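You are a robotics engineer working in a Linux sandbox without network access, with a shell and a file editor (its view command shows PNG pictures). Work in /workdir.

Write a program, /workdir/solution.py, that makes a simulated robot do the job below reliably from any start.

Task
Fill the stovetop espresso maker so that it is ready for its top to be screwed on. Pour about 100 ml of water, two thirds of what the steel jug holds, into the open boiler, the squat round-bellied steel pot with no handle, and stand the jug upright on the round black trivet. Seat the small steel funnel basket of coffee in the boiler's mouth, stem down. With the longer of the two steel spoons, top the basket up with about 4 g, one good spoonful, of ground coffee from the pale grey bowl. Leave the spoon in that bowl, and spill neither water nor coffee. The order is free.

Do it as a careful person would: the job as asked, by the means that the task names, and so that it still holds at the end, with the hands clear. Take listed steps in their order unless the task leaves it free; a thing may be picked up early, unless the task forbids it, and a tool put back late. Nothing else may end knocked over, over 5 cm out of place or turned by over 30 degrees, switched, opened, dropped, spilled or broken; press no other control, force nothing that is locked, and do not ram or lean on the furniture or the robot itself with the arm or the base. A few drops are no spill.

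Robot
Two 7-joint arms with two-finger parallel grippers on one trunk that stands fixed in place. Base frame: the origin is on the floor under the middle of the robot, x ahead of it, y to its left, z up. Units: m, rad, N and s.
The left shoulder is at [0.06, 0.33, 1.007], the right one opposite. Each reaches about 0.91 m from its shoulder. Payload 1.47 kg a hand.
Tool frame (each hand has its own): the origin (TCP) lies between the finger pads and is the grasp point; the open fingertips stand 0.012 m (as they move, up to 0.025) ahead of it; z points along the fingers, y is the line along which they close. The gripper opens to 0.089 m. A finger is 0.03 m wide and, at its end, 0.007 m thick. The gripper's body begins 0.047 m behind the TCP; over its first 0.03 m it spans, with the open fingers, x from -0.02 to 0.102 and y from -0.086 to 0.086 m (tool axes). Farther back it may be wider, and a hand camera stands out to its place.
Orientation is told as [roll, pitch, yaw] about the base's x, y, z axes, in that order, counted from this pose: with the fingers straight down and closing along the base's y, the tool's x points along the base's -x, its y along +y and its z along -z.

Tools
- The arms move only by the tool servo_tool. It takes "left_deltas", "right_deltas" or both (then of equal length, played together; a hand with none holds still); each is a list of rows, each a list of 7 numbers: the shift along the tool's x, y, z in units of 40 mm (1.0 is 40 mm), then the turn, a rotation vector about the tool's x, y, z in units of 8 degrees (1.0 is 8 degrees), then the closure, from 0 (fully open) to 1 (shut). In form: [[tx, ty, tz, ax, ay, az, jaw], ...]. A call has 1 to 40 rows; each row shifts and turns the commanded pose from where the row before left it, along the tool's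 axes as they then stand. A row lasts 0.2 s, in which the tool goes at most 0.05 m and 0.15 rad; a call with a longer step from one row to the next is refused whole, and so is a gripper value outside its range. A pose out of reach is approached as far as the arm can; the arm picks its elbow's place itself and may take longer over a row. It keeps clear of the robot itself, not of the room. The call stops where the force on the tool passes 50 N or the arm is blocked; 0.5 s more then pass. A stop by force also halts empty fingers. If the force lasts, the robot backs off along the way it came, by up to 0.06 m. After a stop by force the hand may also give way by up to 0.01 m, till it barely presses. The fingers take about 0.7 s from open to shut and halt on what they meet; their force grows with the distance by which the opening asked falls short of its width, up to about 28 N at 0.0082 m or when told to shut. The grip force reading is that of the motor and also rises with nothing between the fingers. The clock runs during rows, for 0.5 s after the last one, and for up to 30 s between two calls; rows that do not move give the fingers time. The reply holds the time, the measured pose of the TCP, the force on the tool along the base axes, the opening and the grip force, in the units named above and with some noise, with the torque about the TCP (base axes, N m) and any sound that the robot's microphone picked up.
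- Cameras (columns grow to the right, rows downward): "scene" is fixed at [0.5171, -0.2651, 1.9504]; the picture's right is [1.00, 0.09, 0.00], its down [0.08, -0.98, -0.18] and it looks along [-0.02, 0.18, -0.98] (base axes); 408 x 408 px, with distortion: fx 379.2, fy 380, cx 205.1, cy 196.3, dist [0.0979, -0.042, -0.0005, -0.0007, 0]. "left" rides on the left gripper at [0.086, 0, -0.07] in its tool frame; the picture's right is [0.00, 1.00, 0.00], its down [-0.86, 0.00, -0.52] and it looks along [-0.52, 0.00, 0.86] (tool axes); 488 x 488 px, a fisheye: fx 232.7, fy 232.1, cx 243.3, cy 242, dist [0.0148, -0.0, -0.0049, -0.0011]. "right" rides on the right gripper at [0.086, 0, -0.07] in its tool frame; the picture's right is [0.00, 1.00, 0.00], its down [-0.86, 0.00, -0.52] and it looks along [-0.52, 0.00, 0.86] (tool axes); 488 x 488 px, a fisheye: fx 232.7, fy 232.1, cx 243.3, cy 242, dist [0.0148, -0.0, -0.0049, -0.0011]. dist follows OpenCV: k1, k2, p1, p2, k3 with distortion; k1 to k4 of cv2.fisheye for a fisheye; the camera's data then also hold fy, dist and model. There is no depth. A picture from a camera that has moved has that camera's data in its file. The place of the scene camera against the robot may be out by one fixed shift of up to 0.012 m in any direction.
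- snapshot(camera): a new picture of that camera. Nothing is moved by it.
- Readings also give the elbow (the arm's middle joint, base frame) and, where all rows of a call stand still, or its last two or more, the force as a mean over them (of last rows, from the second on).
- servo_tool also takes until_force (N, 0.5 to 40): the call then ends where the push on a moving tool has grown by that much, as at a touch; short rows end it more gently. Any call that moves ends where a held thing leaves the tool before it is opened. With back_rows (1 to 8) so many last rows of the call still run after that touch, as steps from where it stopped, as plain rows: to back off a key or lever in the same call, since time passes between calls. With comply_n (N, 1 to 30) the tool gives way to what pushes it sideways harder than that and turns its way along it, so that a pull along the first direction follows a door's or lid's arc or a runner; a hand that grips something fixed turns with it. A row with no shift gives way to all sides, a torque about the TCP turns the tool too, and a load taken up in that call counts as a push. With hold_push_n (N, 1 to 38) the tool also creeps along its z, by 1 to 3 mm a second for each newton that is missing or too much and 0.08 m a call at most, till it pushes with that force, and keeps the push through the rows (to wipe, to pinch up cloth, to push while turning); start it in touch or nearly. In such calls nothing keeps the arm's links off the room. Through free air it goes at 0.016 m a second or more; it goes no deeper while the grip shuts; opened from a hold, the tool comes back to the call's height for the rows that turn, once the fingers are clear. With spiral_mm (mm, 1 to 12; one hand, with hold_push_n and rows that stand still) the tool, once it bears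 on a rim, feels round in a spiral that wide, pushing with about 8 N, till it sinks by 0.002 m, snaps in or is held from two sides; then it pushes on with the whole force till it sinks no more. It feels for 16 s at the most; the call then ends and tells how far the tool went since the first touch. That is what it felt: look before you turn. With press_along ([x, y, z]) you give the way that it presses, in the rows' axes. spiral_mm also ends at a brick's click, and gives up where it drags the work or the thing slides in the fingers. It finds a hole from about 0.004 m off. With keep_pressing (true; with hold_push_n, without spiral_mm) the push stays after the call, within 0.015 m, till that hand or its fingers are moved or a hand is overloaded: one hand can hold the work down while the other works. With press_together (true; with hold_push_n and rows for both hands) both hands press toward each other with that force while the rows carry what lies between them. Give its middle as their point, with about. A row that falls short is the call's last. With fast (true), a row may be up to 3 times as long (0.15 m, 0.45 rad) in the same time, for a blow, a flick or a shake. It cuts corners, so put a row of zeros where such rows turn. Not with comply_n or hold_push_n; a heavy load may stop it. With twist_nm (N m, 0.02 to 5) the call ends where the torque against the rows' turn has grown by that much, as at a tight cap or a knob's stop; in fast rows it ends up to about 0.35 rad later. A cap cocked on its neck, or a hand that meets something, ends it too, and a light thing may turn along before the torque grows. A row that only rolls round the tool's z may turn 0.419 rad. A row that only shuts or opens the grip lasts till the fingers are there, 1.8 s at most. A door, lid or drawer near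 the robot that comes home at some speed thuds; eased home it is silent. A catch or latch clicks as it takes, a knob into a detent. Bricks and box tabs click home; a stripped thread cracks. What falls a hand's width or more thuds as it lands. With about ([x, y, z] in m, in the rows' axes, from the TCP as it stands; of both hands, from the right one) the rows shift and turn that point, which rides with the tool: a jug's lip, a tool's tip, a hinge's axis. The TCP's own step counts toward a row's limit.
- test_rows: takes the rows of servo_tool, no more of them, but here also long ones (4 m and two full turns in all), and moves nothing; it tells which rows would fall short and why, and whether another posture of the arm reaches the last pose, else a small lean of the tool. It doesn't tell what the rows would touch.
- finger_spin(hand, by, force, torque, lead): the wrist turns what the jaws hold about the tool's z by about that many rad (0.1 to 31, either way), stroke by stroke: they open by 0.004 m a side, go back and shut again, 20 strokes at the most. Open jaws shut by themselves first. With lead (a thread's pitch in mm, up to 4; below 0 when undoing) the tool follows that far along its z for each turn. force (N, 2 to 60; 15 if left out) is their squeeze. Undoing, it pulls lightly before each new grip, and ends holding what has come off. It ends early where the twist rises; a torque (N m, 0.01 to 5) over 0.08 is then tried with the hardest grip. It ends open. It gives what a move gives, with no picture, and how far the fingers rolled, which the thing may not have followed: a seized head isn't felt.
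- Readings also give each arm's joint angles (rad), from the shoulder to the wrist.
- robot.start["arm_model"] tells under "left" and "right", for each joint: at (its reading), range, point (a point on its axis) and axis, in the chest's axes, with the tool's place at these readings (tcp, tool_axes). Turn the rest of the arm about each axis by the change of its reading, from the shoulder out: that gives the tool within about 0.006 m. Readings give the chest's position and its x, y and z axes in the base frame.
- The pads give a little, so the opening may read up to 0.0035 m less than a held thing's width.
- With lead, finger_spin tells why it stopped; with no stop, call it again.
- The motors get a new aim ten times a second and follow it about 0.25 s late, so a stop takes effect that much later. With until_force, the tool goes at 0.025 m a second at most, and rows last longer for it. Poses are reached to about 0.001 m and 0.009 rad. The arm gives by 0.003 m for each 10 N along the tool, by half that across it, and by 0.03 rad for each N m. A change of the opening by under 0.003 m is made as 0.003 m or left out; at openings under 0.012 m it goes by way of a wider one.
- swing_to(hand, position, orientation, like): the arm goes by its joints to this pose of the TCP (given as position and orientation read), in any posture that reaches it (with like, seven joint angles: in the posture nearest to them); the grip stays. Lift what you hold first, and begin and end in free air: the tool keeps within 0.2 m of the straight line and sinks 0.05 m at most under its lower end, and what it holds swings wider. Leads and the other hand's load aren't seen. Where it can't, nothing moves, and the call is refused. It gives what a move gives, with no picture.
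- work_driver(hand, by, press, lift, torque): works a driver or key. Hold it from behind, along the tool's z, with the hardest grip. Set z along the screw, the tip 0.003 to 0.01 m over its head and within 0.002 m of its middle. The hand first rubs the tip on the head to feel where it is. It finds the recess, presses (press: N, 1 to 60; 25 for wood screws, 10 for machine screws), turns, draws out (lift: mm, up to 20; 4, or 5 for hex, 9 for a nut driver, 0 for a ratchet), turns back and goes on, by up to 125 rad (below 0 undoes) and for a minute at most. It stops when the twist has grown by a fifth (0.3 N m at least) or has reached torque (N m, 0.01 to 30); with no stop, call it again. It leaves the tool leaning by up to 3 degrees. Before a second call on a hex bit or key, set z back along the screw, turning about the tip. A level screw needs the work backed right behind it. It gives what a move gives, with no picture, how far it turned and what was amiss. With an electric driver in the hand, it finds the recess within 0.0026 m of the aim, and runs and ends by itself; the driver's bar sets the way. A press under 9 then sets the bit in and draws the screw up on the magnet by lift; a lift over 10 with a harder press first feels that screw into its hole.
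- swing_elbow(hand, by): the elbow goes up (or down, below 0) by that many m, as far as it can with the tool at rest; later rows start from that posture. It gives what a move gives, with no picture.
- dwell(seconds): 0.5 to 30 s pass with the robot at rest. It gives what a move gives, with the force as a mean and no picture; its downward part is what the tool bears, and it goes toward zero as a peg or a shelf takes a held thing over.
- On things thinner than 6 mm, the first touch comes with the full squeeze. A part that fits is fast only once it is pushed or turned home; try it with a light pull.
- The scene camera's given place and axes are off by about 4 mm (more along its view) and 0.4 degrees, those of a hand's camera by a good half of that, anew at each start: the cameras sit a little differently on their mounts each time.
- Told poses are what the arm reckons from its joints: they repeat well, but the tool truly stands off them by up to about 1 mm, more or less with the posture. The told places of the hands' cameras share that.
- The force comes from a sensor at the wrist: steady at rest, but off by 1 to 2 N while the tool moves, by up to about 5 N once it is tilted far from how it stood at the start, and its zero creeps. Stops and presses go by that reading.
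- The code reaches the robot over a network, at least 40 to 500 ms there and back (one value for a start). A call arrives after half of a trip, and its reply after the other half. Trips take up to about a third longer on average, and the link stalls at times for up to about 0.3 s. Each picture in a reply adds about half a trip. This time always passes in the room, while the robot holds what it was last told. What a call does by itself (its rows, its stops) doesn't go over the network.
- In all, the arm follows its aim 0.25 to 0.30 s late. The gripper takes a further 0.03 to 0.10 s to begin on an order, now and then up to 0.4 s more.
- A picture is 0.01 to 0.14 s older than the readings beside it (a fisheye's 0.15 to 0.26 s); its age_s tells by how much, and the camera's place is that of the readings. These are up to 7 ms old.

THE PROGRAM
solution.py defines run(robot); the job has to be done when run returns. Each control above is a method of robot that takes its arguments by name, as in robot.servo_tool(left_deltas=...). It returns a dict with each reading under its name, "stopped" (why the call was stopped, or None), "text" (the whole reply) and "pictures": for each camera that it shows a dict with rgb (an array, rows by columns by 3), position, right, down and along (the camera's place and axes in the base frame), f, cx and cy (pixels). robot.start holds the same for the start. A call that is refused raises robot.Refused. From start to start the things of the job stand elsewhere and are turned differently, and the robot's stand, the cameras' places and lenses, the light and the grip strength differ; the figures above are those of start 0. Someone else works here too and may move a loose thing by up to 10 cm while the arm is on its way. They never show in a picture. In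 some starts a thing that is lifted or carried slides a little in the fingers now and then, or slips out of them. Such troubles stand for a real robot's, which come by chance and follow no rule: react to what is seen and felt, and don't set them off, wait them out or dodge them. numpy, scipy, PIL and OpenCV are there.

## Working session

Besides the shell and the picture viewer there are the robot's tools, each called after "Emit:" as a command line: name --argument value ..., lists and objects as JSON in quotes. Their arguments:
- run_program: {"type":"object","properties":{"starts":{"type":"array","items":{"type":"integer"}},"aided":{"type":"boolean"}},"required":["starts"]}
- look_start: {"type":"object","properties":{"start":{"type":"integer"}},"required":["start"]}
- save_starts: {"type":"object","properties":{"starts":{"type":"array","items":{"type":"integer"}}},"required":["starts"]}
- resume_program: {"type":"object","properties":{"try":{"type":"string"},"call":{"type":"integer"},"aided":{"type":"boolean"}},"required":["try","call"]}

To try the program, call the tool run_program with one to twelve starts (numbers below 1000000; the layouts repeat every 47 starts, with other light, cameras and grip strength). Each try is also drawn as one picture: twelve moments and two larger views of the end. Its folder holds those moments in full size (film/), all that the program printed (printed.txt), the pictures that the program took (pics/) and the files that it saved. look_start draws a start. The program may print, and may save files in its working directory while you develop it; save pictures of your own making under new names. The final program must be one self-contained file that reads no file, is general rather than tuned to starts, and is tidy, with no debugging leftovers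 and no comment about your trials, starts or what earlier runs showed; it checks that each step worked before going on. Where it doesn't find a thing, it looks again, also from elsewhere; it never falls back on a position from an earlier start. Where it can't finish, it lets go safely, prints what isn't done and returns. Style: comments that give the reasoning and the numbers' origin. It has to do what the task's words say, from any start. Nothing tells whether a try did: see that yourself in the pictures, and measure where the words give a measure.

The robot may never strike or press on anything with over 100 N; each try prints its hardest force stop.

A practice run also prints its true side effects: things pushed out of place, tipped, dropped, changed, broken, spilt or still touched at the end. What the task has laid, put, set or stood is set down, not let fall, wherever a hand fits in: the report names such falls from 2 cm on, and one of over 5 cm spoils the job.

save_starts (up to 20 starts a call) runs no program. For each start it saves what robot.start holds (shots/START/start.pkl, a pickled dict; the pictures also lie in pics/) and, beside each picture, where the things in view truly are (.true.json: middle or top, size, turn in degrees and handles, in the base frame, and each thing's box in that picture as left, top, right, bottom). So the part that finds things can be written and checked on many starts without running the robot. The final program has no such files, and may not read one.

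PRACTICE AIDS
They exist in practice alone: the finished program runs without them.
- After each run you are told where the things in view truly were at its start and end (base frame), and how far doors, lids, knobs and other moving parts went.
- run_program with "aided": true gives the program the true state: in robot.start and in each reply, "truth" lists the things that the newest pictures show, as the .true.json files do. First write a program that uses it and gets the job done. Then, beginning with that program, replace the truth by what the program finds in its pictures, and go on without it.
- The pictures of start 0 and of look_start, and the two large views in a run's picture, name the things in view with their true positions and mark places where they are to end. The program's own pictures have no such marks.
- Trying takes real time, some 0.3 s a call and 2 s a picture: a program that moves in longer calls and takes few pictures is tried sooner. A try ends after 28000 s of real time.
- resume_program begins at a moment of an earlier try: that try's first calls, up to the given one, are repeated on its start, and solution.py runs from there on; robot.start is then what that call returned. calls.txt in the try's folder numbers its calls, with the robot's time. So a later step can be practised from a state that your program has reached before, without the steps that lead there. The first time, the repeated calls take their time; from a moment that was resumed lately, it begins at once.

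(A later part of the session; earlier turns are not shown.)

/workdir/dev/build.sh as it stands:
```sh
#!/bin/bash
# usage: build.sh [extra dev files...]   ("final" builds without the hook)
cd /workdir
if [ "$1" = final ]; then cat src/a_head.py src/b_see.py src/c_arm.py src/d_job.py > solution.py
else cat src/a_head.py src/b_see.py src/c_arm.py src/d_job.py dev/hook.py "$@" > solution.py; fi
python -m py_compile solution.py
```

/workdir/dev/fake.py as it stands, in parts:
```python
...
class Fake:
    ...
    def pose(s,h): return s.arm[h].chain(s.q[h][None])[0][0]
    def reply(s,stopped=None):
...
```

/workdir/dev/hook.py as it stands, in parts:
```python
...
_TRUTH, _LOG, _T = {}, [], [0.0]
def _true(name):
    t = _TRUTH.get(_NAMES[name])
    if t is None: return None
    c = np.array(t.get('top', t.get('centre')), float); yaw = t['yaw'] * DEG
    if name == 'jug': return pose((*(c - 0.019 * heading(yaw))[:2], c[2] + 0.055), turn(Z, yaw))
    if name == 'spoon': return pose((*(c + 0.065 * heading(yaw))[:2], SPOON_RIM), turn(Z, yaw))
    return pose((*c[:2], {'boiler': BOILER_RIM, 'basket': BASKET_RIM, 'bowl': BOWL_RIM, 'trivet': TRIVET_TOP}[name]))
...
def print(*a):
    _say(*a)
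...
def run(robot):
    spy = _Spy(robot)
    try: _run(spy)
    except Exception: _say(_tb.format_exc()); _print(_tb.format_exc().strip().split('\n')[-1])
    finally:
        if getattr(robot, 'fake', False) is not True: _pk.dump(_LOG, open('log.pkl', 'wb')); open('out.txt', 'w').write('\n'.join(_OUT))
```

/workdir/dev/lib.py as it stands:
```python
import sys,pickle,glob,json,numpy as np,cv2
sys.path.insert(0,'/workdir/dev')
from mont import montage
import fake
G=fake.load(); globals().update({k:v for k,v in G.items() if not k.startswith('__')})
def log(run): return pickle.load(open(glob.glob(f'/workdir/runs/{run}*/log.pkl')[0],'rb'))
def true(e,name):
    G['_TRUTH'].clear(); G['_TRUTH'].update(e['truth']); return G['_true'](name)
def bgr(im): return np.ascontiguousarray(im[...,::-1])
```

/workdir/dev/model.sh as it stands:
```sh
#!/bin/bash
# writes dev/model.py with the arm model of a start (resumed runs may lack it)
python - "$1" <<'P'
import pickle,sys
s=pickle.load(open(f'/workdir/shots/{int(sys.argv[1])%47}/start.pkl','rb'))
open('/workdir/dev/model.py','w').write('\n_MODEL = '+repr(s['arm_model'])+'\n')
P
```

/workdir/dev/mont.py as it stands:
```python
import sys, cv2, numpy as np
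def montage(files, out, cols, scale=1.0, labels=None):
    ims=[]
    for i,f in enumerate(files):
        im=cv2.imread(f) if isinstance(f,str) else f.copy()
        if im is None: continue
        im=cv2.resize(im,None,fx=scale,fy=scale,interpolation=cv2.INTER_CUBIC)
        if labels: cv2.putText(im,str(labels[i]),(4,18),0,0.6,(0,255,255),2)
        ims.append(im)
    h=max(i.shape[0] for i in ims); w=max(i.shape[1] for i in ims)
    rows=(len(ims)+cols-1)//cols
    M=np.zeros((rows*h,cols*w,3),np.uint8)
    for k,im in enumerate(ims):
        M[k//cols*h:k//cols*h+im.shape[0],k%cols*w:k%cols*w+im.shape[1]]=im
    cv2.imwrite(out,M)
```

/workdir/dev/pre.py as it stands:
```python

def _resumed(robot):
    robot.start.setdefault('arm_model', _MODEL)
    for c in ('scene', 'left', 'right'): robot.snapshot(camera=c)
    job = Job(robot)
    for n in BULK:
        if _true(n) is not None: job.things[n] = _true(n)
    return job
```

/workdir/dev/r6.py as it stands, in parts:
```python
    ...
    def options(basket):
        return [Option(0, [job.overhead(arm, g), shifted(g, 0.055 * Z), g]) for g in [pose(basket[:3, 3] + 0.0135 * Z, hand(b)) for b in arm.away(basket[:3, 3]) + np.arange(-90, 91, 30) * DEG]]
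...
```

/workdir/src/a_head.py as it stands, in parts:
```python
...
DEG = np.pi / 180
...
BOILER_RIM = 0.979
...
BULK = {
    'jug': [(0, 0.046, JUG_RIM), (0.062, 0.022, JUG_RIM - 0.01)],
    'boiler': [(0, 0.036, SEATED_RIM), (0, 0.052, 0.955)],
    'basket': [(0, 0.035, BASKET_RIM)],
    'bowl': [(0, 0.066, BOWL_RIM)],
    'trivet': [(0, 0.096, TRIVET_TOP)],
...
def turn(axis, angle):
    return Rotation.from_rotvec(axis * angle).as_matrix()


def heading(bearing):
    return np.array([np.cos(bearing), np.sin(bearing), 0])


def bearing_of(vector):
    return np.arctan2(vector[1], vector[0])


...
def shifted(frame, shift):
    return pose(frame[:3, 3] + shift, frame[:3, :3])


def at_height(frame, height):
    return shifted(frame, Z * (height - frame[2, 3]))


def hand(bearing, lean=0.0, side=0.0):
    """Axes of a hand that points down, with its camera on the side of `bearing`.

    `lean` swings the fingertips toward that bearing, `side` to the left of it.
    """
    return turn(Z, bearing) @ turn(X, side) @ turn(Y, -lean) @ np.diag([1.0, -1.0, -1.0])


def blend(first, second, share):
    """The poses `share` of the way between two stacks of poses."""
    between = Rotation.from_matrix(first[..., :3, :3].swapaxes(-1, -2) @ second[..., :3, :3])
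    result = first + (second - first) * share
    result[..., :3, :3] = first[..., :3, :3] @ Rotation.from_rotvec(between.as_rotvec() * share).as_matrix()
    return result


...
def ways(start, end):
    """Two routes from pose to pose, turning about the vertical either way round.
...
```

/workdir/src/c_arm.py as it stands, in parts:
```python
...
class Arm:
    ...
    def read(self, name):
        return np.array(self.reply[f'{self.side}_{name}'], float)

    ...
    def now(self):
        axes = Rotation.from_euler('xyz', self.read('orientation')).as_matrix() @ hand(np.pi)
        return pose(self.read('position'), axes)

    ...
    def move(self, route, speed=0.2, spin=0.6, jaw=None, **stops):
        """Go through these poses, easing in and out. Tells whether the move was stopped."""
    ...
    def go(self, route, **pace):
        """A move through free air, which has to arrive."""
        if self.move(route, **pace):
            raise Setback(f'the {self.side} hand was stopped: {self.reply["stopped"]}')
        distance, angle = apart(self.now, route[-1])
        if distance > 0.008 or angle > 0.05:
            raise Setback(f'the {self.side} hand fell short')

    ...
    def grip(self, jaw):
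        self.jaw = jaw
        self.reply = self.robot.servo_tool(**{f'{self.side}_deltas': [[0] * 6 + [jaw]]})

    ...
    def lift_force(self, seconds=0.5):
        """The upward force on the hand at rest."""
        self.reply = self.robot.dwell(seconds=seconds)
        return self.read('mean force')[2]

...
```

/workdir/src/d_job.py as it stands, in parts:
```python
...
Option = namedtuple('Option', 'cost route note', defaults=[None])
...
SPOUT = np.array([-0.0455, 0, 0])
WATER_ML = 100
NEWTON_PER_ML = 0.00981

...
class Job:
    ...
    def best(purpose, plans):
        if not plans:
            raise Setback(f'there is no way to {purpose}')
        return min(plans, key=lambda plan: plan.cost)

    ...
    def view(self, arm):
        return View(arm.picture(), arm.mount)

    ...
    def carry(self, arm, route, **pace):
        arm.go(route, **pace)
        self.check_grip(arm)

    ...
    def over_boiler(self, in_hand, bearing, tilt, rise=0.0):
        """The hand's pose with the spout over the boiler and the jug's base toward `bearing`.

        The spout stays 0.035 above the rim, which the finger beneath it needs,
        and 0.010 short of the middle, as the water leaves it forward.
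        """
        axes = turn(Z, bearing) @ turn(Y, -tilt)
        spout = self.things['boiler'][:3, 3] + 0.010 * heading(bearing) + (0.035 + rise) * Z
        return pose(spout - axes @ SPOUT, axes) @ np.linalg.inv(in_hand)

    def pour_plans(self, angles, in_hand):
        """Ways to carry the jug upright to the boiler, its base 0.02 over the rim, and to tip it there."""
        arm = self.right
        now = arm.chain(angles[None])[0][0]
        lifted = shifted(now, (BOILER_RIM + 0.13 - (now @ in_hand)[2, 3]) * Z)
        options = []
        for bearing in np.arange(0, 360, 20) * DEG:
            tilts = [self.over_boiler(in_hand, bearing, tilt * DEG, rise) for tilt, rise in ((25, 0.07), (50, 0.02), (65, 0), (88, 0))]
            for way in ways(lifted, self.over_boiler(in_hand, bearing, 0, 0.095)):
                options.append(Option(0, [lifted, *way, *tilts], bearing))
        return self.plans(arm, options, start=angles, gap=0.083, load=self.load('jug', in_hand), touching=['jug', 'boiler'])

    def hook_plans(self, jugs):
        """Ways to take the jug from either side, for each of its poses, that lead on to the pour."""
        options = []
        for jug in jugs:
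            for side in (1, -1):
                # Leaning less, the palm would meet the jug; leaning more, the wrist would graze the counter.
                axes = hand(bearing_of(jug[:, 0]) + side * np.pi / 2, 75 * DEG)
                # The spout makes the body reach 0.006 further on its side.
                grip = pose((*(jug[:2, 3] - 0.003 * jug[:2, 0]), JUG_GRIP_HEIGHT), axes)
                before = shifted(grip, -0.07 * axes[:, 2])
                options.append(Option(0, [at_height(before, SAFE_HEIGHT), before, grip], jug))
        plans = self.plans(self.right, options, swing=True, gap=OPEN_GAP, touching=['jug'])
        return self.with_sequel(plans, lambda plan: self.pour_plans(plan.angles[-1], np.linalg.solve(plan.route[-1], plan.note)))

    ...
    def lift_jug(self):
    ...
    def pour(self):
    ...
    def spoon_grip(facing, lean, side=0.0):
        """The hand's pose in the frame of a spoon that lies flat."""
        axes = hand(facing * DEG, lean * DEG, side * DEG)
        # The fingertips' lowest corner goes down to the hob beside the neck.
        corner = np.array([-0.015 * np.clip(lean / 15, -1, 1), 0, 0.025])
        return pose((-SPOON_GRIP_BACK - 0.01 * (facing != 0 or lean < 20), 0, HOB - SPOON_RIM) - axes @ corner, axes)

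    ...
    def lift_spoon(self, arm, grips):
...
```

```bash
cd /workdir && cat > dev/r9.py <<'E'
_LOUD=True; _QUIET=True
def _st(arm, name='coffee funnel basket'):
    t = _TRUTH[name]
    return f"t {arm.reply['time']} z {arm.now[2,3]:.3f} gap {arm.gap:.4f} F {arm.read('finger_force')} rel {((np.array(t['centre']) - arm.now[:3, 3]) @ arm.now[:3, :3] * 1000).round(0)} tilt {t['tilt']} {arm.reply['stopped']}"
def _run(robot):
    job = _resumed(robot); arm = job.left
    b = job.things['basket']; grip = pose(b[:3, 3] - 0.004 * Z, arm.now[:3, :3])
    arm.go([grip], speed=0.06)
    for jaw in (0.16, 0.2, 0.24, 0.28, 1): arm.grip(jaw)
    print(_st(arm))
    arm.move([at_height(grip, BOILER_RIM + 0.095)], speed=0.08); print(_st(arm))
    P = arm.now
    for i in range(8):
        arm.move([shifted(P, (0, -0.08 * (i % 2 == 0), 0))], speed=0.08); print(_st(arm))
E
dev/model.sh 7; dev/build.sh dev/model.py dev/pre.py dev/r9.py
```

```text
(no output)
```

Emit:
resume_program --try "028_start7" --call 115 --aided true

```text
start 7: the program ran to its end; ended at 211 s after 18 calls; force stops 0; side effects: moka basket is still touched; picture: runs/029_start7/film.png
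truly, at the start (base frame, m): steel milk jug middle [0.395, -0.306, 0.965], turned -111.0 degrees; espresso maker boiler middle [0.533, -0.02, 0.944], turned -135.0 degrees; trivet top [0.667, -0.335, 0.928], turned -83.0 degrees; coffee funnel basket middle [0.523, 0.337, 0.941], turned -179.0 degrees; moka pot top [0.533, -0.02, 0.914], turned -135.0 degrees; spoon middle [0.681, -0.058, 0.921], turned 77.0 degrees; cereal bowl middle [0.752, 0.175, 0.942], turned -147.0 degrees
truly, at the end (base frame, m): steel milk jug middle [0.652, -0.342, 0.983], turned -158.0 degrees; espresso maker boiler middle [0.533, -0.02, 0.944], turned -135.0 degrees; trivet top [0.667, -0.335, 0.928], turned -83.0 degrees; coffee funnel basket middle [0.523, 0.339, 1.037], turned -179.0 degrees; moka pot top [0.533, -0.02, 0.914], turned -135.0 degrees; spoon middle [0.681, -0.058, 0.921], turned 77.0 degrees; cereal bowl middle [0.752, 0.175, 0.942], turned -147.0 degrees; espresso cup middle [0.645, 0.63, 0.938], turned 150.0 degrees; espresso cup middle [0.75, 0.62, 0.938], turned 110.0 degrees
truly, parts that move: espresso maker lid turns from 0 (shut) to 108 (open) degrees: -0 at the start, -0 to -0 on the way, -0 at the end; cloth cupboard drawer slides from 0 (shut) to 475 (open) mm: 0 at the start, 0 to 0 on the way, 0 at the end
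t 190.1 z 0.968 gap 0.0672 F 27.5 rel [ 1.  0. 27.] tilt 0 None
t 192.6 z 1.075 gap 0.0672 F 28.0 rel [ 0. -0. 37.] tilt 2 None
t 194.9 z 1.074 gap 0.0672 F 27.3 rel [ 0. -1. 37.] tilt 2 None
t 197.1 z 1.075 gap 0.0672 F 28.3 rel [ 0. -1. 37.] tilt 2 None
t 199.4 z 1.075 gap 0.0672 F 28.0 rel [ 0. -1. 38.] tilt 2 None
t 201.5 z 1.074 gap 0.0672 F 28.1 rel [-0. -1. 38.] tilt 2 None
t 203.8 z 1.074 gap 0.0672 F 27.6 rel [-0. -1. 38.] tilt 2 None
t 206.2 z 1.075 gap 0.0672 F 27.7 rel [-0. -1. 38.] tilt 2 None
t 208.5 z 1.075 gap 0.0672 F 28.5 rel [-0. -1. 38.] tilt 2 None
t 210.8 z 1.075 gap 0.0672 F 28.1 rel [ 0. -1. 38.] tilt 2 None
```

```bash
cd /workdir && cat > dev/r9.py <<'E'
_LOUD=True; _QUIET=True
def _rel(arm, name='steel milk jug'):
    return (np.array(_TRUTH[name]['centre']) - arm.now[:3, 3]) @ arm.now[:3, :3] * 1000
def _st(arm, name='steel milk jug'):
    t = _TRUTH[name]
    return f"t {arm.reply['time']} z {arm.now[2,3]:.3f} gap {arm.gap:.4f} F {arm.read('finger_force')} rel {_rel(arm).round(0)} tilt {t['tilt']} {arm.reply['stopped']}"
def _run(robot):
    job = _resumed(robot); arm = job.right; arm.jaw = 1.0
    last = _rel(arm); print(_st(arm))
    P = arm.now @ pose((0, 0, 0), turn(Y, 17 * DEG)); P = shifted(P, 0.005 * Z); print(P[:3, 2])
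    route = [P] + [shifted(P, (0.0, 0.0, 0.03 * i)) for i in (1, 2, 3, 4)] + [shifted(P, (0.10 * (i % 2), 0, 0.12)) for i in range(1, 40)]
    for step in route:
        arm.move([step], speed=0.1)
        if np.abs(_rel(arm) - last).max() > 1.8 or arm.reply['stopped']: print(_st(arm)); last = _rel(arm)
        if arm.reply['stopped']: break
    print(_st(arm))
E
dev/model.sh 0; dev/build.sh dev/model.py dev/pre.py dev/r9.py
```

```text
(no output)
```

Emit:
resume_program --try "028_start0" --call 45 --aided true

```text
start 0: the program ran to its end; ended at 156 s after 47 calls; force stops 0; side effects: frothing jug is still touched; picture: runs/030_start0/film.png
truly, at the start (base frame, m): steel milk jug middle [0.426, -0.146, 0.965], turned -81.0 degrees; espresso maker boiler middle [0.597, 0.173, 0.945], turned -92.0 degrees; trivet top [0.647, -0.35, 0.928], turned -114.0 degrees; coffee funnel basket middle [0.461, 0.003, 0.941], turned -103.0 degrees; moka pot top [0.598, 0.173, 0.915], turned -92.0 degrees; spoon middle [0.853, -0.054, 0.921], turned -31.0 degrees; cereal bowl middle [0.792, 0.152, 0.942], turned 68.0 degrees; oven temperature dial middle [0.375, 0.03, 0.802], turned to 0.0 degrees (shut 0.0, open 260.0)
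truly, at the end (base frame, m): steel milk jug middle [0.513, -0.14, 1.093], turned -153.0 degrees; espresso maker boiler middle [0.597, 0.173, 0.945], turned -92.0 degrees; trivet top [0.647, -0.35, 0.928], turned -114.0 degrees; coffee funnel basket middle [0.461, 0.003, 0.941], turned -103.0 degrees; moka pot top [0.598, 0.173, 0.915], turned -92.0 degrees; spoon middle [0.853, -0.054, 0.921], turned -31.0 degrees; cereal bowl middle [0.792, 0.152, 0.942], turned 68.0 degrees; trivet middle [0.647, -0.35, 0.919], turned -114.0 degrees
truly, parts that move: oven temperature dial turns from 0 (shut) to 260 (open) degrees: 0 at the start, 0 to 0 on the way, 0 at the end; oven mode dial turns from 0 (shut) to 270 (open) degrees: 0 at the start, 0 to 0 on the way, 0 at the end; espresso maker lid turns from 0 (shut) to 108 (open) degrees: -0 at the start, -0 to -0 on the way, -0 at the end; cloth cupboard drawer slides from 0 (shut) to 475 (open) mm: 0 at the start, 0 to 0 on the way, 0 at the end
t 63.8 z 0.988 gap 0.0832 F 26.8 rel [ -4. -20.   2.] tilt 1 None
[-0.6409  0.767   0.0299]
t 69.2 z 1.053 gap 0.0851 F 26.7 rel [-24. -23.  -7.] tilt 5 None
t 90.2 z 1.113 gap 0.0828 F 27.4 rel [-21. -21.  -7.] tilt 2 None
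t 102.6 z 1.112 gap 0.0805 F 27.4 rel [-21. -20.  -5.] tilt 1 None
t 156.3 z 1.113 gap 0.0805 F 26.4 rel [-20. -19.  -4.] tilt 5 None
```

```bash
cd /workdir && cat > dev/r9.py <<'E'
_LOUD=True; _QUIET=True
NAME='spoon'
def _rel(arm):
    return (np.array(_TRUTH[NAME]['centre']) - arm.now[:3, 3]) @ arm.now[:3, :3] * 1000
def _st(arm):
    t = _TRUTH[NAME]
    return f"t {arm.reply['time']} z {arm.now[2,3]:.3f} gap {arm.gap:.4f} rel {_rel(arm).round(0)} tilt {t['tilt']} ft {t['foot_top_z']} {arm.reply['stopped']}"
def _run(robot):
    job = _resumed(robot); arm = job.right
    job.lift_spoon(arm, [(abs(l-35)/100, job.spoon_grip(0, l)) for l in (35, 45, 55)])
    last = _rel(arm); print(_st(arm)); P = arm.now; tilt = _TRUTH[NAME]['tilt']
    route = [shifted(P, (-0.05 - 0.15 * (i % 2), -0.05, 0.06)) for i in range(0, 36)]
    for step in route:
        arm.move([step], speed=0.12)
        if np.abs(_rel(arm) - last).max() > 1.8 or abs(tilt - _TRUTH[NAME]['tilt']) > 1 or arm.reply['stopped']: print(_st(arm)); last = _rel(arm); tilt = _TRUTH[NAME]['tilt']; job.view(arm)
        if arm.reply['stopped']: break
    print(_st(arm))
E
dev/model.sh 0; dev/build.sh dev/model.py dev/pre.py dev/r9.py
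```

```text
(no output)
```

Emit:
resume_program --try "028_start0" --call 14 --aided true

```text
start 0: the program ran to its end; ended at 18 s after 3 calls; force stops 0; side effects: none; picture: runs/031_start0/film.png
truly, at the start (base frame, m): steel milk jug middle [0.426, -0.146, 0.965], turned -81.0 degrees; espresso maker boiler middle [0.597, 0.173, 0.945], turned -92.0 degrees; trivet top [0.647, -0.35, 0.928], turned -114.0 degrees; coffee funnel basket middle [0.461, 0.003, 0.941], turned -103.0 degrees; moka pot top [0.598, 0.173, 0.915], turned -92.0 degrees; spoon middle [0.853, -0.054, 0.921], turned -31.0 degrees; cereal bowl middle [0.792, 0.152, 0.942], turned 68.0 degrees; oven temperature dial middle [0.375, 0.03, 0.802], turned to 0.0 degrees (shut 0.0, open 260.0)
truly, at the end (base frame, m): steel milk jug middle [0.426, -0.146, 0.965], turned -81.0 degrees; espresso maker boiler middle [0.597, 0.173, 0.945], turned -92.0 degrees; trivet top [0.647, -0.35, 0.928], turned -114.0 degrees; coffee funnel basket middle [0.461, 0.003, 0.941], turned -103.0 degrees; moka pot top [0.598, 0.173, 0.915], turned -92.0 degrees; spoon middle [0.853, -0.054, 0.921], turned -31.0 degrees; cereal bowl middle [0.792, 0.152, 0.942], turned 68.0 degrees; trivet middle [0.647, -0.35, 0.919], turned -114.0 degrees
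truly, parts that move: oven temperature dial turns from 0 (shut) to 260 (open) degrees: 0 at the start, 0 to 0 on the way, 0 at the end; oven mode dial turns from 0 (shut) to 270 (open) degrees: 0 at the start, 0 to 0 on the way, 0 at the end; espresso maker lid turns from 0 (shut) to 108 (open) degrees: -0 at the start, -0 to -0 on the way, -0 at the end
Traceback (most recent call last):
  File "solution.py", line 988, in run
    try: _run(spy)
         ~~~~^^^^^
  File "solution.py", line 1011, in _run
    job.lift_spoon(arm, [(abs(l-35)/100, job.spoon_grip(0, l)) for l in (35, 45, 55)])
    ~~~~~~~~~~~~~~^^^^^^^^^^^^^^^^^^^^^^^^^^^^^^^^^^^^^^^^^^^^^^^^^^^^^^^^^^^^^^^^^^^^
  File "solution.py", line 965, in g
    t = _tm.time(); r = f(self, *a, **k); extra = ''
                        ~^^^^^^^^^^^^^^^
  File "solution.py", line 793, in lift_spoon
    above, down = self.approach(arm, 'spoon', lambda spoon: self.best('take the spoon', self.spoon_plans(arm, [spoon], grips)), SPOON_JAW)
                  ~~~~~~~~~~~~~^^^^^^^^^^^^^^^^^^^^^^^^^^^^^^^^^^^^^^^^^^^^^^^^^^^^^^^^^^^^^^^^^^^^^^^^^^^^^^^^^^^^^^^^^^^^^^^^^^^^^^^^^^^
  File "solution.py", line 533, in approach
    planned, plan = self.things[name], choose(self.things[name])
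                                       ~~~~~~^^^^^^^^^^^^^^^^^^^
  File "solution.py", line 793, in <lambda>
    above, down = self.approach(arm, 'spoon', lambda spoon: self.best('take the spoon', self.spoon_plans(arm, [spoon], grips)), SPOON_JAW)
                                                            ~~~~~~~~~^^^^^^^^^^^^^^^^^^^^^^^^^^^^^^^^^^^^^^^^^^^^^^^^^^^^^^^^^
  File "solution.py", line 982, in _tbest
    r = _best(purpose, plans)
  File "solution.py", line 464, in best
    raise Setback(f'there is no way to {purpose}')
<run_path>.Setback: there is no way to take the spoon

<run_path>.Setback: there is no way to take the spoon
```

```bash
cd /workdir && sed -i 's/arm = job.right$/arm = job.left/; s/    job.lift_spoon(arm.*/    job.take_spoon()/; s/(-0.05 - 0.15 \* (i % 2), -0.05, 0.06)/(-0.03, 0.17 * (i % 2), 0.09)/' dev/r9.py && sed -i "s/_print(_tb.format_exc().strip().split('\\\\n')\[-1\])/_print(_tb.format_exc().strip().split('\\\\n')[-1][:150])/; s/except Exception: _say(_tb.format_exc());/except Exception: _OUT.append(_tb.format_exc());/" dev/hook.py && tail -5 dev/hook.py && dev/build.sh dev/model.py dev/pre.py dev/r9.py
```

```text
    spy = _Spy(robot)
    try: _run(spy)
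    except Exception: _OUT.append(_tb.format_exc()); _print(_tb.format_exc().strip().split('\n')[-1][:150])
    finally:
        if getattr(robot, 'fake', False) is not True: _pk.dump(_LOG, open('log.pkl', 'wb')); open('out.txt', 'w').write('\n'.join(_OUT))
```

Emit:
resume_program --try "028_start0" --call 14 --aided true

```text
start 0: the program ran to its end; ended at 132 s after 59 calls; force stops 0; side effects: coffee spoon is still touched; picture: runs/032_start0/film.png
truly, at the start (base frame, m): steel milk jug middle [0.426, -0.146, 0.965], turned -81.0 degrees; espresso maker boiler middle [0.597, 0.173, 0.945], turned -92.0 degrees; trivet top [0.647, -0.35, 0.928], turned -114.0 degrees; coffee funnel basket middle [0.461, 0.003, 0.941], turned -103.0 degrees; moka pot top [0.598, 0.173, 0.915], turned -92.0 degrees; spoon middle [0.853, -0.054, 0.921], turned -31.0 degrees; cereal bowl middle [0.792, 0.152, 0.942], turned 68.0 degrees; oven temperature dial middle [0.375, 0.03, 0.802], turned to 0.0 degrees (shut 0.0, open 260.0)
truly, at the end (base frame, m): steel milk jug middle [0.426, -0.146, 0.965], turned -81.0 degrees; espresso maker boiler middle [0.597, 0.173, 0.945], turned -92.0 degrees; trivet top [0.647, -0.35, 0.928], turned -114.0 degrees; coffee funnel basket middle [0.461, 0.003, 0.941], turned -103.0 degrees; moka pot top [0.598, 0.173, 0.915], turned -92.0 degrees; spoon middle [0.808, 0.124, 1.05], turned -32.0 degrees; cereal bowl middle [0.792, 0.152, 0.942], turned 68.0 degrees; espresso maker lid middle [0.96, 0.122, 1.029], turned to -0.0 degrees (shut 0.0, open 108.0); espresso maker top middle [0.96, 0.121, 0.972], turned -90.0 degrees; swing-top jar clasp middle [1.081, 0.231, 1.005], turned to 33.0 degrees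 (shut 0.0, open 75.0); swing-top coffee jar middle [1.059, 0.297, 0.977], turned -71.0 degrees; swing-top jar lid middle [1.023, 0.404, 1.019], turned to 192.0 degrees (shut 0.0, open 192.0); rear right ring knob middle [1.167, -0.037, 1.128], turned to 0.0 degrees (shut 0.0, open 285.0); front right ring knob middle [1.167, -0.112, 1.128], turned to 0.0 degrees (shut 0.0, open 285.0)
truly, parts that move: oven temperature dial turns from 0 (shut) to 260 (open) degrees: 0 at the start, 0 to 0 on the way, 0 at the end; espresso maker lid turns from 0 (shut) to 108 (open) degrees: -0 at the start, -0 to -0 on the way, -0 at the end; rear right ring knob turns from 0 (shut) to 285 (open) degrees: 0 at the start, 0 to 0 on the way, 0 at the end; front right ring knob turns from 0 (shut) to 285 (open) degrees: 0 at the start, 0 to 0 on the way, 0 at the end; swing-top jar clasp turns from 0 (shut) to 75 (open) degrees: 33 at the start, 33 to 33 on the way, 33 at the end; timer start key slides from 0 (shut) to 2 (open) mm: -0 at the start, -0 to -0 on the way, -0 at the end; swing-top jar lid turns from 0 (shut) to 192 (open) degrees: 192 at the start, 192 to 192 on the way, 192 at the end; timer dial turns from 0 (shut) to 300 (open) degrees: 0 at the start, 0 to 0 on the way, 0 at the end
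   plan park: cost 0.05 q [-0.6 -0.5 -0.   1.8 -0.   1.9  1.5] -> [-0.6 -0.5 -0.   1.8 -0.   1.9  1.5]
   plan take the spoon: cost 0.70 q [ 0.6  0.7 -0.3  1.1  0.5  0.4 -0.4] -> [ 0.5  1.1 -0.1  0.9  0.6  0.2 -0.5]
[18 t=36] lift_spoon  (20.9s real)
[18 t=36] take_spoon  (22.6s real)
t 36.4 z 0.978 gap 0.0072 rel [-11.  -0.  15.] tilt 0 ft [0.951, 0.969] None
t 38.4 z 1.068 gap 0.0072 rel [-11.  -0.  15.] tilt 3 ft [1.039, 1.062] None
t 67.9 z 1.068 gap 0.0072 rel [-11.  -0.  15.] tilt 5 ft [1.034, 1.066] None
t 97.1 z 1.068 gap 0.0072 rel [-12.   1.  14.] tilt 8 ft [1.028, 1.071] None
t 118.3 z 1.069 gap 0.0072 rel [-13.  -0.  14.] tilt 11 ft [1.023, 1.077] None
t 123.7 z 1.067 gap 0.0072 rel [-13.   0.  12.] tilt 15 ft [1.017, 1.083] None
t 131.8 z 1.067 gap 0.0072 rel [-13.  -1.  12.] tilt 15 ft [1.016, 1.084] None
```

```bash
cd /workdir && cat > dev/r9.py <<'E'
_LOUD=True; _QUIET=True
def _run(robot):
    job = _resumed(robot); arm = job.right; arm.jaw = 1.0
    t = _TRUTH['steel milk jug']; print(t['tilt'], arm.now[2, 3])
    P = shifted(arm.now, (0.04, -0.17, 0.0)); P = at_height(P, 1.09); arm.move([at_height(arm.now, 1.09), P]); job.view(arm)
    s = np.sign(P[:3, 1] @ heading(t['yaw'] * DEG))
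    for a in (40, 80, 110): arm.move([P @ pose((0, 0, 0), turn(Z, -s * a * DEG))], spin=0.3); print(_TRUTH['steel milk jug']['tilt'])
    arm.lift_force(5); job.view(arm)
E
dev/model.sh 2; dev/build.sh dev/model.py dev/pre.py dev/r9.py
```

```text
(no output)
```

Emit:
resume_program --try "028_start2" --call 139 --aided true

```text
start 2: the program ran to its end; ended at 240 s after 10 calls; force stops 0; side effects: frothing jug tipped; spilled 35 ml or g; frothing jug is still touched; something was spilt; picture: runs/033_start2/film.png
truly, at the start (base frame, m): steel milk jug middle [0.443, -0.116, 0.965], turned -159.0 degrees; espresso maker boiler middle [0.386, 0.037, 0.944], turned 170.0 degrees; trivet top [0.634, -0.306, 0.928], turned 169.0 degrees; coffee funnel basket middle [0.517, 0.387, 0.941], turned -57.0 degrees; moka pot top [0.386, 0.037, 0.914], turned 170.0 degrees; spoon middle [0.706, -0.053, 0.921], turned 70.0 degrees; cereal bowl middle [0.676, 0.221, 0.942], turned -110.0 degrees
truly, at the end (base frame, m): steel milk jug middle [0.383, -0.16, 1.109], turned 80.0 degrees; espresso maker boiler middle [0.386, 0.037, 0.944], turned 170.0 degrees; trivet top [0.634, -0.306, 0.928], turned 169.0 degrees; coffee funnel basket middle [0.517, 0.387, 0.941], turned -57.0 degrees; moka pot top [0.386, 0.037, 0.914], turned 170.0 degrees; spoon middle [0.706, -0.053, 0.921], turned 70.0 degrees; cereal bowl middle [0.676, 0.221, 0.942], turned -110.0 degrees; trivet middle [0.634, -0.306, 0.919], turned 169.0 degrees
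truly, parts that move: espresso maker lid turns from 0 (shut) to 108 (open) degrees: -0 at the start, -0 to -0 on the way, -0 at the end; cloth cupboard drawer slides from 0 (shut) to 475 (open) mm: 0 at the start, 0 to 0 on the way, 0 at the end
1 1.0583
38
76
104
```

Emit:
resume_program --try "028_start2" --call 25 --aided true

```text
start 2: the program ran to its end; ended at 56 s after 10 calls; force stops 0; side effects: frothing jug tipped; spilled 149 ml or g; frothing jug is still touched; something was spilt; picture: runs/034_start2/film.png
truly, at the start (base frame, m): steel milk jug middle [0.443, -0.116, 0.965], turned -159.0 degrees; espresso maker boiler middle [0.386, 0.037, 0.944], turned 170.0 degrees; trivet top [0.634, -0.306, 0.928], turned 169.0 degrees; coffee funnel basket middle [0.517, 0.387, 0.941], turned -57.0 degrees; moka pot top [0.386, 0.037, 0.914], turned 170.0 degrees; spoon middle [0.706, -0.053, 0.921], turned 70.0 degrees; cereal bowl middle [0.676, 0.221, 0.942], turned -110.0 degrees
truly, at the end (base frame, m): steel milk jug middle [0.504, -0.271, 1.109], turned 61.0 degrees; espresso maker boiler middle [0.386, 0.037, 0.944], turned 170.0 degrees; trivet top [0.634, -0.306, 0.928], turned 169.0 degrees; coffee funnel basket middle [0.517, 0.387, 0.941], turned -57.0 degrees; moka pot top [0.386, 0.037, 0.914], turned 170.0 degrees; spoon middle [0.706, -0.053, 0.921], turned 70.0 degrees; cereal bowl middle [0.676, 0.221, 0.942], turned -110.0 degrees; trivet middle [0.634, -0.306, 0.919], turned 169.0 degrees; sponge middle [0.66, -0.53, 0.926]; cloth cupboard drawer middle [0.539, -0.481, 0.779], slid to 0.0 (shut 0.0, open 0.475)
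truly, parts that move: espresso maker lid turns from 0 (shut) to 108 (open) degrees: -0 at the start, -0 to -0 on the way, -0 at the end; cloth cupboard drawer slides from 0 (shut) to 475 (open) mm: 0 at the start, 0 to 0 on the way, 0 at the end
1 0.9886
38
75
104
```

```bash
cd /workdir && python - <<'E'
import re
s=open('src/d_job.py').read()
s=s.replace('''        axes = turn(Z, bearing) @ turn(Y, -tilt)
        spout = self.things['boiler'][:3, 3] + 0.010 * heading(bearing) + (0.035 + rise) * Z
        return pose(spout - axes @ SPOUT, axes) @ np.linalg.inv(in_hand)
''','''        axes = levelled(turn(Z, bearing) @ turn(Y, -tilt) @ in_hand[:3, :3].T)
        spout = self.things['boiler'][:3, 3] + 0.010 * heading(bearing) + (0.035 + rise) * Z
        return pose(spout - axes @ (in_hand @ (*SPOUT, 1))[:3], axes)
''')
s=s.replace('''"""Ways to carry the jug upright to the boiler, its base 0.02 over the rim, and to tip it there."""''','''"""Ways to carry the jug to the boiler and to tip it there."""''')
s=s.replace('''        lifted = shifted(now, (BOILER_RIM + 0.13 - (now @ in_hand)[2, 3]) * Z)
''','''        lifted = pose(now[:3, 3] + (BOILER_RIM + 0.035 + RAISING[0][1] - (now @ in_hand)[2, 3]) * Z, levelled(now[:3, :3]))
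''')
s=s.replace('''            tilts = [self.over_boiler(in_hand, bearing, tilt * DEG, rise) for tilt, rise in ((25, 0.07), (50, 0.02), (65, 0), (88, 0))]
            for way in ways(lifted, self.over_boiler(in_hand, bearing, 0, 0.095)):
                options.append(Option(0, [lifted, *way, *tilts], bearing))
''','''            tilts = [self.over_boiler(in_hand, bearing, tilt * DEG, rise) for tilt, rise in RAISING + [(65, 0), (86, 0)]]
            options += [Option(0, [lifted, *way, *tilts[1:]], bearing) for way in ways(lifted, tilts[0])]
''')
s=s.replace("+ side * np.pi / 2, 75 * DEG)","+ side * np.pi / 2, 82 * DEG)")
s=s.replace('''WATER_ML = 100
''','''# Degrees of tilt and the spout's extra height on the way to the pour. The base stays 0.045 over
# the boiler, since the jug may slide down by 0.02 till its handle hangs on the finger.
RAISING = [(0, 0.12), (25, 0.095), (50, 0.04)]
WATER_ML = 100
''')
open('src/d_job.py','w').write(s)
s=open('src/a_head.py').read()
s=s.replace('''def blend(first''','''def levelled(axes):
    """The nearest axes with which the fingers point along the horizontal."""
    return turn(np.cross(Z, heading(bearing_of(axes[:, 2]))), np.arcsin(axes[2, 2])) @ axes


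def blend(first''')
open('src/a_head.py','w').write(s)
E
cat > dev/e10.py <<'E'
_QUIET=True
def _run(robot):
    job = Job(robot); arm = job.right
    for n in BULK: job.things[n] = _true(n)
    job.lift_jug()
    plan = job.best('pour', job.pour_plans(arm.read('joint angles'), job.in_hand))
    job.carry(arm, plan.route[:1], speed=0.1); job.carry(arm, plan.route[1:7], speed=0.12, spin=0.45)
    job.view(arm); ready = arm.now
    def series(tag, n, jig, sec):
        F = []
        for i in range(n):
            if jig: arm.go([shifted(ready, jig * Z), ready], speed=0.05)
            arm.lift_force(sec); F.append([arm.reply['time'], *arm.read('mean force'), *arm.read('contact_force'), *arm.read('moment')])
        F = np.array(F); print(tag, F[0, 0], 'Fz', F[:, 3], 'sd', F[:, 1:].std(0).round(3), 'M', F[:, 7:].mean(0).round(4))
    series('still', 6, 0, 0.5); series('jig6', 8, 0.006, 0.5); series('jig1', 8, 0.001, 0.5); series('long', 4, 0, 4)
    print(arm.reply['text'][:900])
    job.things['boiler'] = shifted(job.things['boiler'], 0.11 * heading(plan.note))
    T = lambda t, r: job.over_boiler(job.in_hand, plan.note, t * DEG, r)
    arm.move([T(50, 0.04), T(70, 0.04), T(100, 0.04)], spin=0.3); arm.lift_force(4); print('tilt', _TRUTH['steel milk jug']['tilt'])
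    arm.move([T(70, 0.04), T(50, 0.04), ready], spin=0.4)
    series('jig6', 8, 0.006, 0.5)
E
python - <<'E'
import sys; sys.path.insert(0,'/workdir/dev')
from lib import *
a=hand(0.3,82*DEG); print(levelled(a)[:,2], a[:,2])
E
dev/build.sh dev/e10.py
```

```text
[ 0.9553  0.2955 -0.    ] [ 0.946   0.2926 -0.1392]
```

Emit:
run_program --starts '[3,4,8,15,17,49]' --aided true

```text
start 3: the program ran to its end; ended at 123 s after 76 calls; force stops 0; side effects: frothing jug tipped; spilled 150 ml or g; frothing jug is still touched; something was spilt; picture: runs/035_start3/film.png
truly, at the start (base frame, m): steel milk jug middle [0.418, -0.132, 0.965], turned -117.0 degrees; espresso maker boiler middle [0.528, 0.084, 0.944], turned -103.0 degrees; trivet top [0.655, -0.284, 0.928], turned 134.0 degrees; coffee funnel basket middle [0.543, 0.387, 0.941], turned -19.0 degrees; moka pot top [0.528, 0.084, 0.914], turned -103.0 degrees; spoon middle [0.697, 0.024, 0.921], turned -111.0 degrees; cereal bowl middle [0.758, 0.262, 0.942], turned -30.0 degrees
truly, at the end (base frame, m): steel milk jug middle [0.512, -0.01, 1.064], turned -100.0 degrees; espresso maker boiler middle [0.528, 0.084, 0.944], turned -103.0 degrees; trivet top [0.655, -0.284, 0.928], turned 134.0 degrees; coffee funnel basket middle [0.543, 0.387, 0.941], turned -19.0 degrees; moka pot top [0.528, 0.084, 0.914], turned -103.0 degrees; spoon middle [0.697, 0.024, 0.921], turned -111.0 degrees; cereal bowl middle [0.758, 0.262, 0.942], turned -30.0 degrees; oven temperature dial middle [0.375, 0.03, 0.802], turned to -0.0 degrees (shut 0.0, open 260.0); trivet middle [0.655, -0.284, 0.919], turned 134.0 degrees; oven mode dial middle [0.375, 0.37, 0.802], turned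 to 0.0 degrees (shut 0.0, open 270.0)
truly, parts that move: oven mode dial turns from 0 (shut) to 270 (open) degrees: 0 at the start, 0 to 0 on the way, 0 at the end; oven temperature dial turns from 0 (shut) to 260 (open) degrees: 0 at the start, 0 to 0 on the way, -0 at the end; cloth cupboard drawer slides from 0 (shut) to 475 (open) mm: 0 at the start, 0 to 0 on the way, 0 at the end

start 4: the program ran to its end; ended at 128 s after 76 calls; force stops 0; side effects: frothing jug tipped; spilled 150 ml or g; frothing jug is still touched; something was spilt; picture: runs/035_start4/film.png
truly, at the start (base frame, m): steel milk jug middle [0.437, -0.137, 0.965], turned 178.0 degrees; espresso maker boiler middle [0.469, 0.062, 0.944], turned 130.0 degrees; trivet top [0.593, -0.341, 0.928], turned -26.0 degrees; coffee funnel basket middle [0.427, 0.293, 0.941], turned 85.0 degrees; moka pot top [0.469, 0.062, 0.914], turned 130.0 degrees; spoon middle [0.742, 0.076, 0.921], turned -33.0 degrees; cereal bowl middle [0.755, 0.249, 0.942], turned 15.0 degrees
truly, at the end (base frame, m): steel milk jug middle [0.382, 0.03, 1.066], turned -157.0 degrees; espresso maker boiler middle [0.469, 0.062, 0.944], turned 130.0 degrees; trivet top [0.593, -0.341, 0.928], turned -26.0 degrees; coffee funnel basket middle [0.427, 0.293, 0.941], turned 85.0 degrees; moka pot top [0.469, 0.062, 0.914], turned 130.0 degrees; spoon middle [0.742, 0.076, 0.921], turned -33.0 degrees; cereal bowl middle [0.755, 0.249, 0.942], turned 15.0 degrees; trivet middle [0.593, -0.341, 0.919], turned -26.0 degrees
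truly, parts that move: cloth cupboard drawer slides from 0 (shut) to 475 (open) mm: 0 at the start, 0 to 0 on the way, 0 at the end

start 8: the program ran to its end; ended at 150 s after 96 calls; force stops 0; side effects: frothing jug tipped; spilled 150 ml or g; frothing jug is still touched; something was spilt; picture: runs/035_start8/film.png
truly, at the start (base frame, m): steel milk jug middle [0.405, -0.15, 0.965], turned 48.0 degrees; espresso maker boiler middle [0.525, 0.072, 0.944], turned -108.0 degrees; trivet top [0.701, -0.253, 0.928], turned 179.0 degrees; coffee funnel basket middle [0.55, 0.267, 0.941], turned -7.0 degrees; moka pot top [0.525, 0.072, 0.914], turned -108.0 degrees; spoon middle [0.763, 0.03, 0.921], turned 151.0 degrees; cereal bowl middle [0.838, 0.333, 0.942], turned 167.0 degrees; oven temperature dial middle [0.375, 0.08, 0.802], turned to 0.0 degrees (shut 0.0, open 260.0)
truly, at the end (base frame, m): steel milk jug middle [0.421, 0.033, 1.053], turned -160.0 degrees; espresso maker boiler middle [0.525, 0.072, 0.944], turned -108.0 degrees; trivet top [0.701, -0.253, 0.928], turned 179.0 degrees; coffee funnel basket middle [0.55, 0.267, 0.941], turned -7.0 degrees; moka pot top [0.525, 0.072, 0.914], turned -108.0 degrees; spoon middle [0.763, 0.03, 0.921], turned 151.0 degrees; cereal bowl middle [0.838, 0.333, 0.942], turned 167.0 degrees; oven temperature dial middle [0.375, 0.08, 0.802], turned to 0.0 degrees (shut 0.0, open 260.0); trivet middle [0.701, -0.253, 0.919], turned 179.0 degrees; oven mode dial middle [0.375, 0.42, 0.802], turned to 0.0 degrees (shut 0.0, open 270.0)
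truly, parts that move: oven temperature dial turns from 0 (shut) to 260 (open) degrees: 0 at the start, 0 to 0 on the way, 0 at the end; oven mode dial turns from 0 (shut) to 270 (open) degrees: 0 at the start, 0 to 0 on the way, 0 at the end; cloth cupboard drawer slides from 0 (shut) to 475 (open) mm: 0 at the start, 0 to 0 on the way, 0 at the end

start 15: the program ran to its end; ended at 155 s after 96 calls; force stops 0; side effects: frothing jug tipped; spilled 150 ml or g; frothing jug is still touched; something was spilt; picture: runs/035_start15/film.png
truly, at the start (base frame, m): steel milk jug middle [0.526, -0.101, 0.965], turned -106.0 degrees; espresso maker boiler middle [0.359, 0.064, 0.944], turned -112.0 degrees; trivet top [0.611, -0.307, 0.928], turned 5.0 degrees; coffee funnel basket middle [0.522, 0.226, 0.941], turned 143.0 degrees; moka pot top [0.359, 0.064, 0.914], turned -112.0 degrees; spoon middle [0.735, -0.047, 0.921], turned -95.0 degrees; cereal bowl middle [0.696, 0.228, 0.942], turned -10.0 degrees; trivet middle [0.611, -0.307, 0.919], turned 5.0 degrees
truly, at the end (base frame, m): steel milk jug middle [0.287, 0.005, 1.066], turned -135.0 degrees; espresso maker boiler middle [0.359, 0.064, 0.944], turned -112.0 degrees; trivet top [0.611, -0.307, 0.928], turned 5.0 degrees; coffee funnel basket middle [0.522, 0.226, 0.941], turned 143.0 degrees; moka pot top [0.359, 0.064, 0.914], turned -112.0 degrees; spoon middle [0.735, -0.047, 0.921], turned -95.0 degrees; cereal bowl middle [0.696, 0.228, 0.942], turned -10.0 degrees
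truly, parts that move: espresso maker lid turns from 0 (shut) to 108 (open) degrees: -0 at the start, -0 to -0 on the way, -0 at the end; cloth cupboard drawer slides from 0 (shut) to 475 (open) mm: 0 at the start, 0 to 0 on the way, 0 at the end

start 17: the program ran to its end; ended at 126 s after 76 calls; force stops 0; side effects: frothing jug tipped; spilled 150 ml or g; frothing jug is still touched; something was spilt; picture: runs/035_start17/film.png
truly, at the start (base frame, m): steel milk jug middle [0.365, -0.215, 0.965], turned 177.0 degrees; espresso maker boiler middle [0.411, 0.11, 0.944], turned -83.0 degrees; trivet top [0.579, -0.307, 0.928], turned 110.0 degrees; coffee funnel basket middle [0.453, 0.43, 0.941], turned -104.0 degrees; moka pot top [0.411, 0.11, 0.914], turned -83.0 degrees; spoon middle [0.729, -0.021, 0.921], turned -78.0 degrees; cereal bowl middle [0.609, 0.186, 0.942], turned 102.0 degrees; trivet middle [0.579, -0.307, 0.919], turned 110.0 degrees
truly, at the end (base frame, m): steel milk jug middle [0.338, 0.05, 1.064], turned -142.0 degrees; espresso maker boiler middle [0.411, 0.11, 0.944], turned -83.0 degrees; trivet top [0.579, -0.307, 0.928], turned 110.0 degrees; coffee funnel basket middle [0.453, 0.43, 0.941], turned -104.0 degrees; moka pot top [0.411, 0.11, 0.914], turned -83.0 degrees; spoon middle [0.729, -0.021, 0.921], turned -78.0 degrees; cereal bowl middle [0.609, 0.186, 0.942], turned 102.0 degrees
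truly, parts that move: cloth cupboard drawer slides from 0 (shut) to 475 (open) mm: 0 at the start, 0 to 0 on the way, 0 at the end

start 49: the program ran to its end; ended at 131 s after 76 calls; force stops 0; side effects: frothing jug tipped; spilled 150 ml or g; frothing jug is still touched; something was spilt; picture: runs/035_start49/film.png
truly, at the start (base frame, m): steel milk jug middle [0.443, -0.116, 0.965], turned -159.0 degrees; espresso maker boiler middle [0.386, 0.037, 0.944], turned 170.0 degrees; trivet top [0.634, -0.306, 0.928], turned 169.0 degrees; coffee funnel basket middle [0.517, 0.387, 0.941], turned -57.0 degrees; moka pot top [0.386, 0.037, 0.914], turned 170.0 degrees; spoon middle [0.706, -0.053, 0.921], turned 70.0 degrees; cereal bowl middle [0.676, 0.221, 0.942], turned -110.0 degrees; trivet middle [0.634, -0.306, 0.919], turned 169.0 degrees
truly, at the end (base frame, m): steel milk jug middle [0.315, -0.023, 1.067], turned -138.0 degrees; espresso maker boiler middle [0.386, 0.037, 0.944], turned 170.0 degrees; trivet top [0.634, -0.306, 0.928], turned 169.0 degrees; coffee funnel basket middle [0.517, 0.387, 0.941], turned -57.0 degrees; moka pot top [0.386, 0.037, 0.914], turned 170.0 degrees; spoon middle [0.706, -0.053, 0.921], turned 70.0 degrees; cereal bowl middle [0.676, 0.221, 0.942], turned -110.0 degrees; trivet middle [0.634, -0.306, 0.919], turned 169.0 degrees
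truly, parts that move: cloth cupboard drawer slides from 0 (shut) to 475 (open) mm: 0 at the start, 0 to 0 on the way, 0 at the end
```

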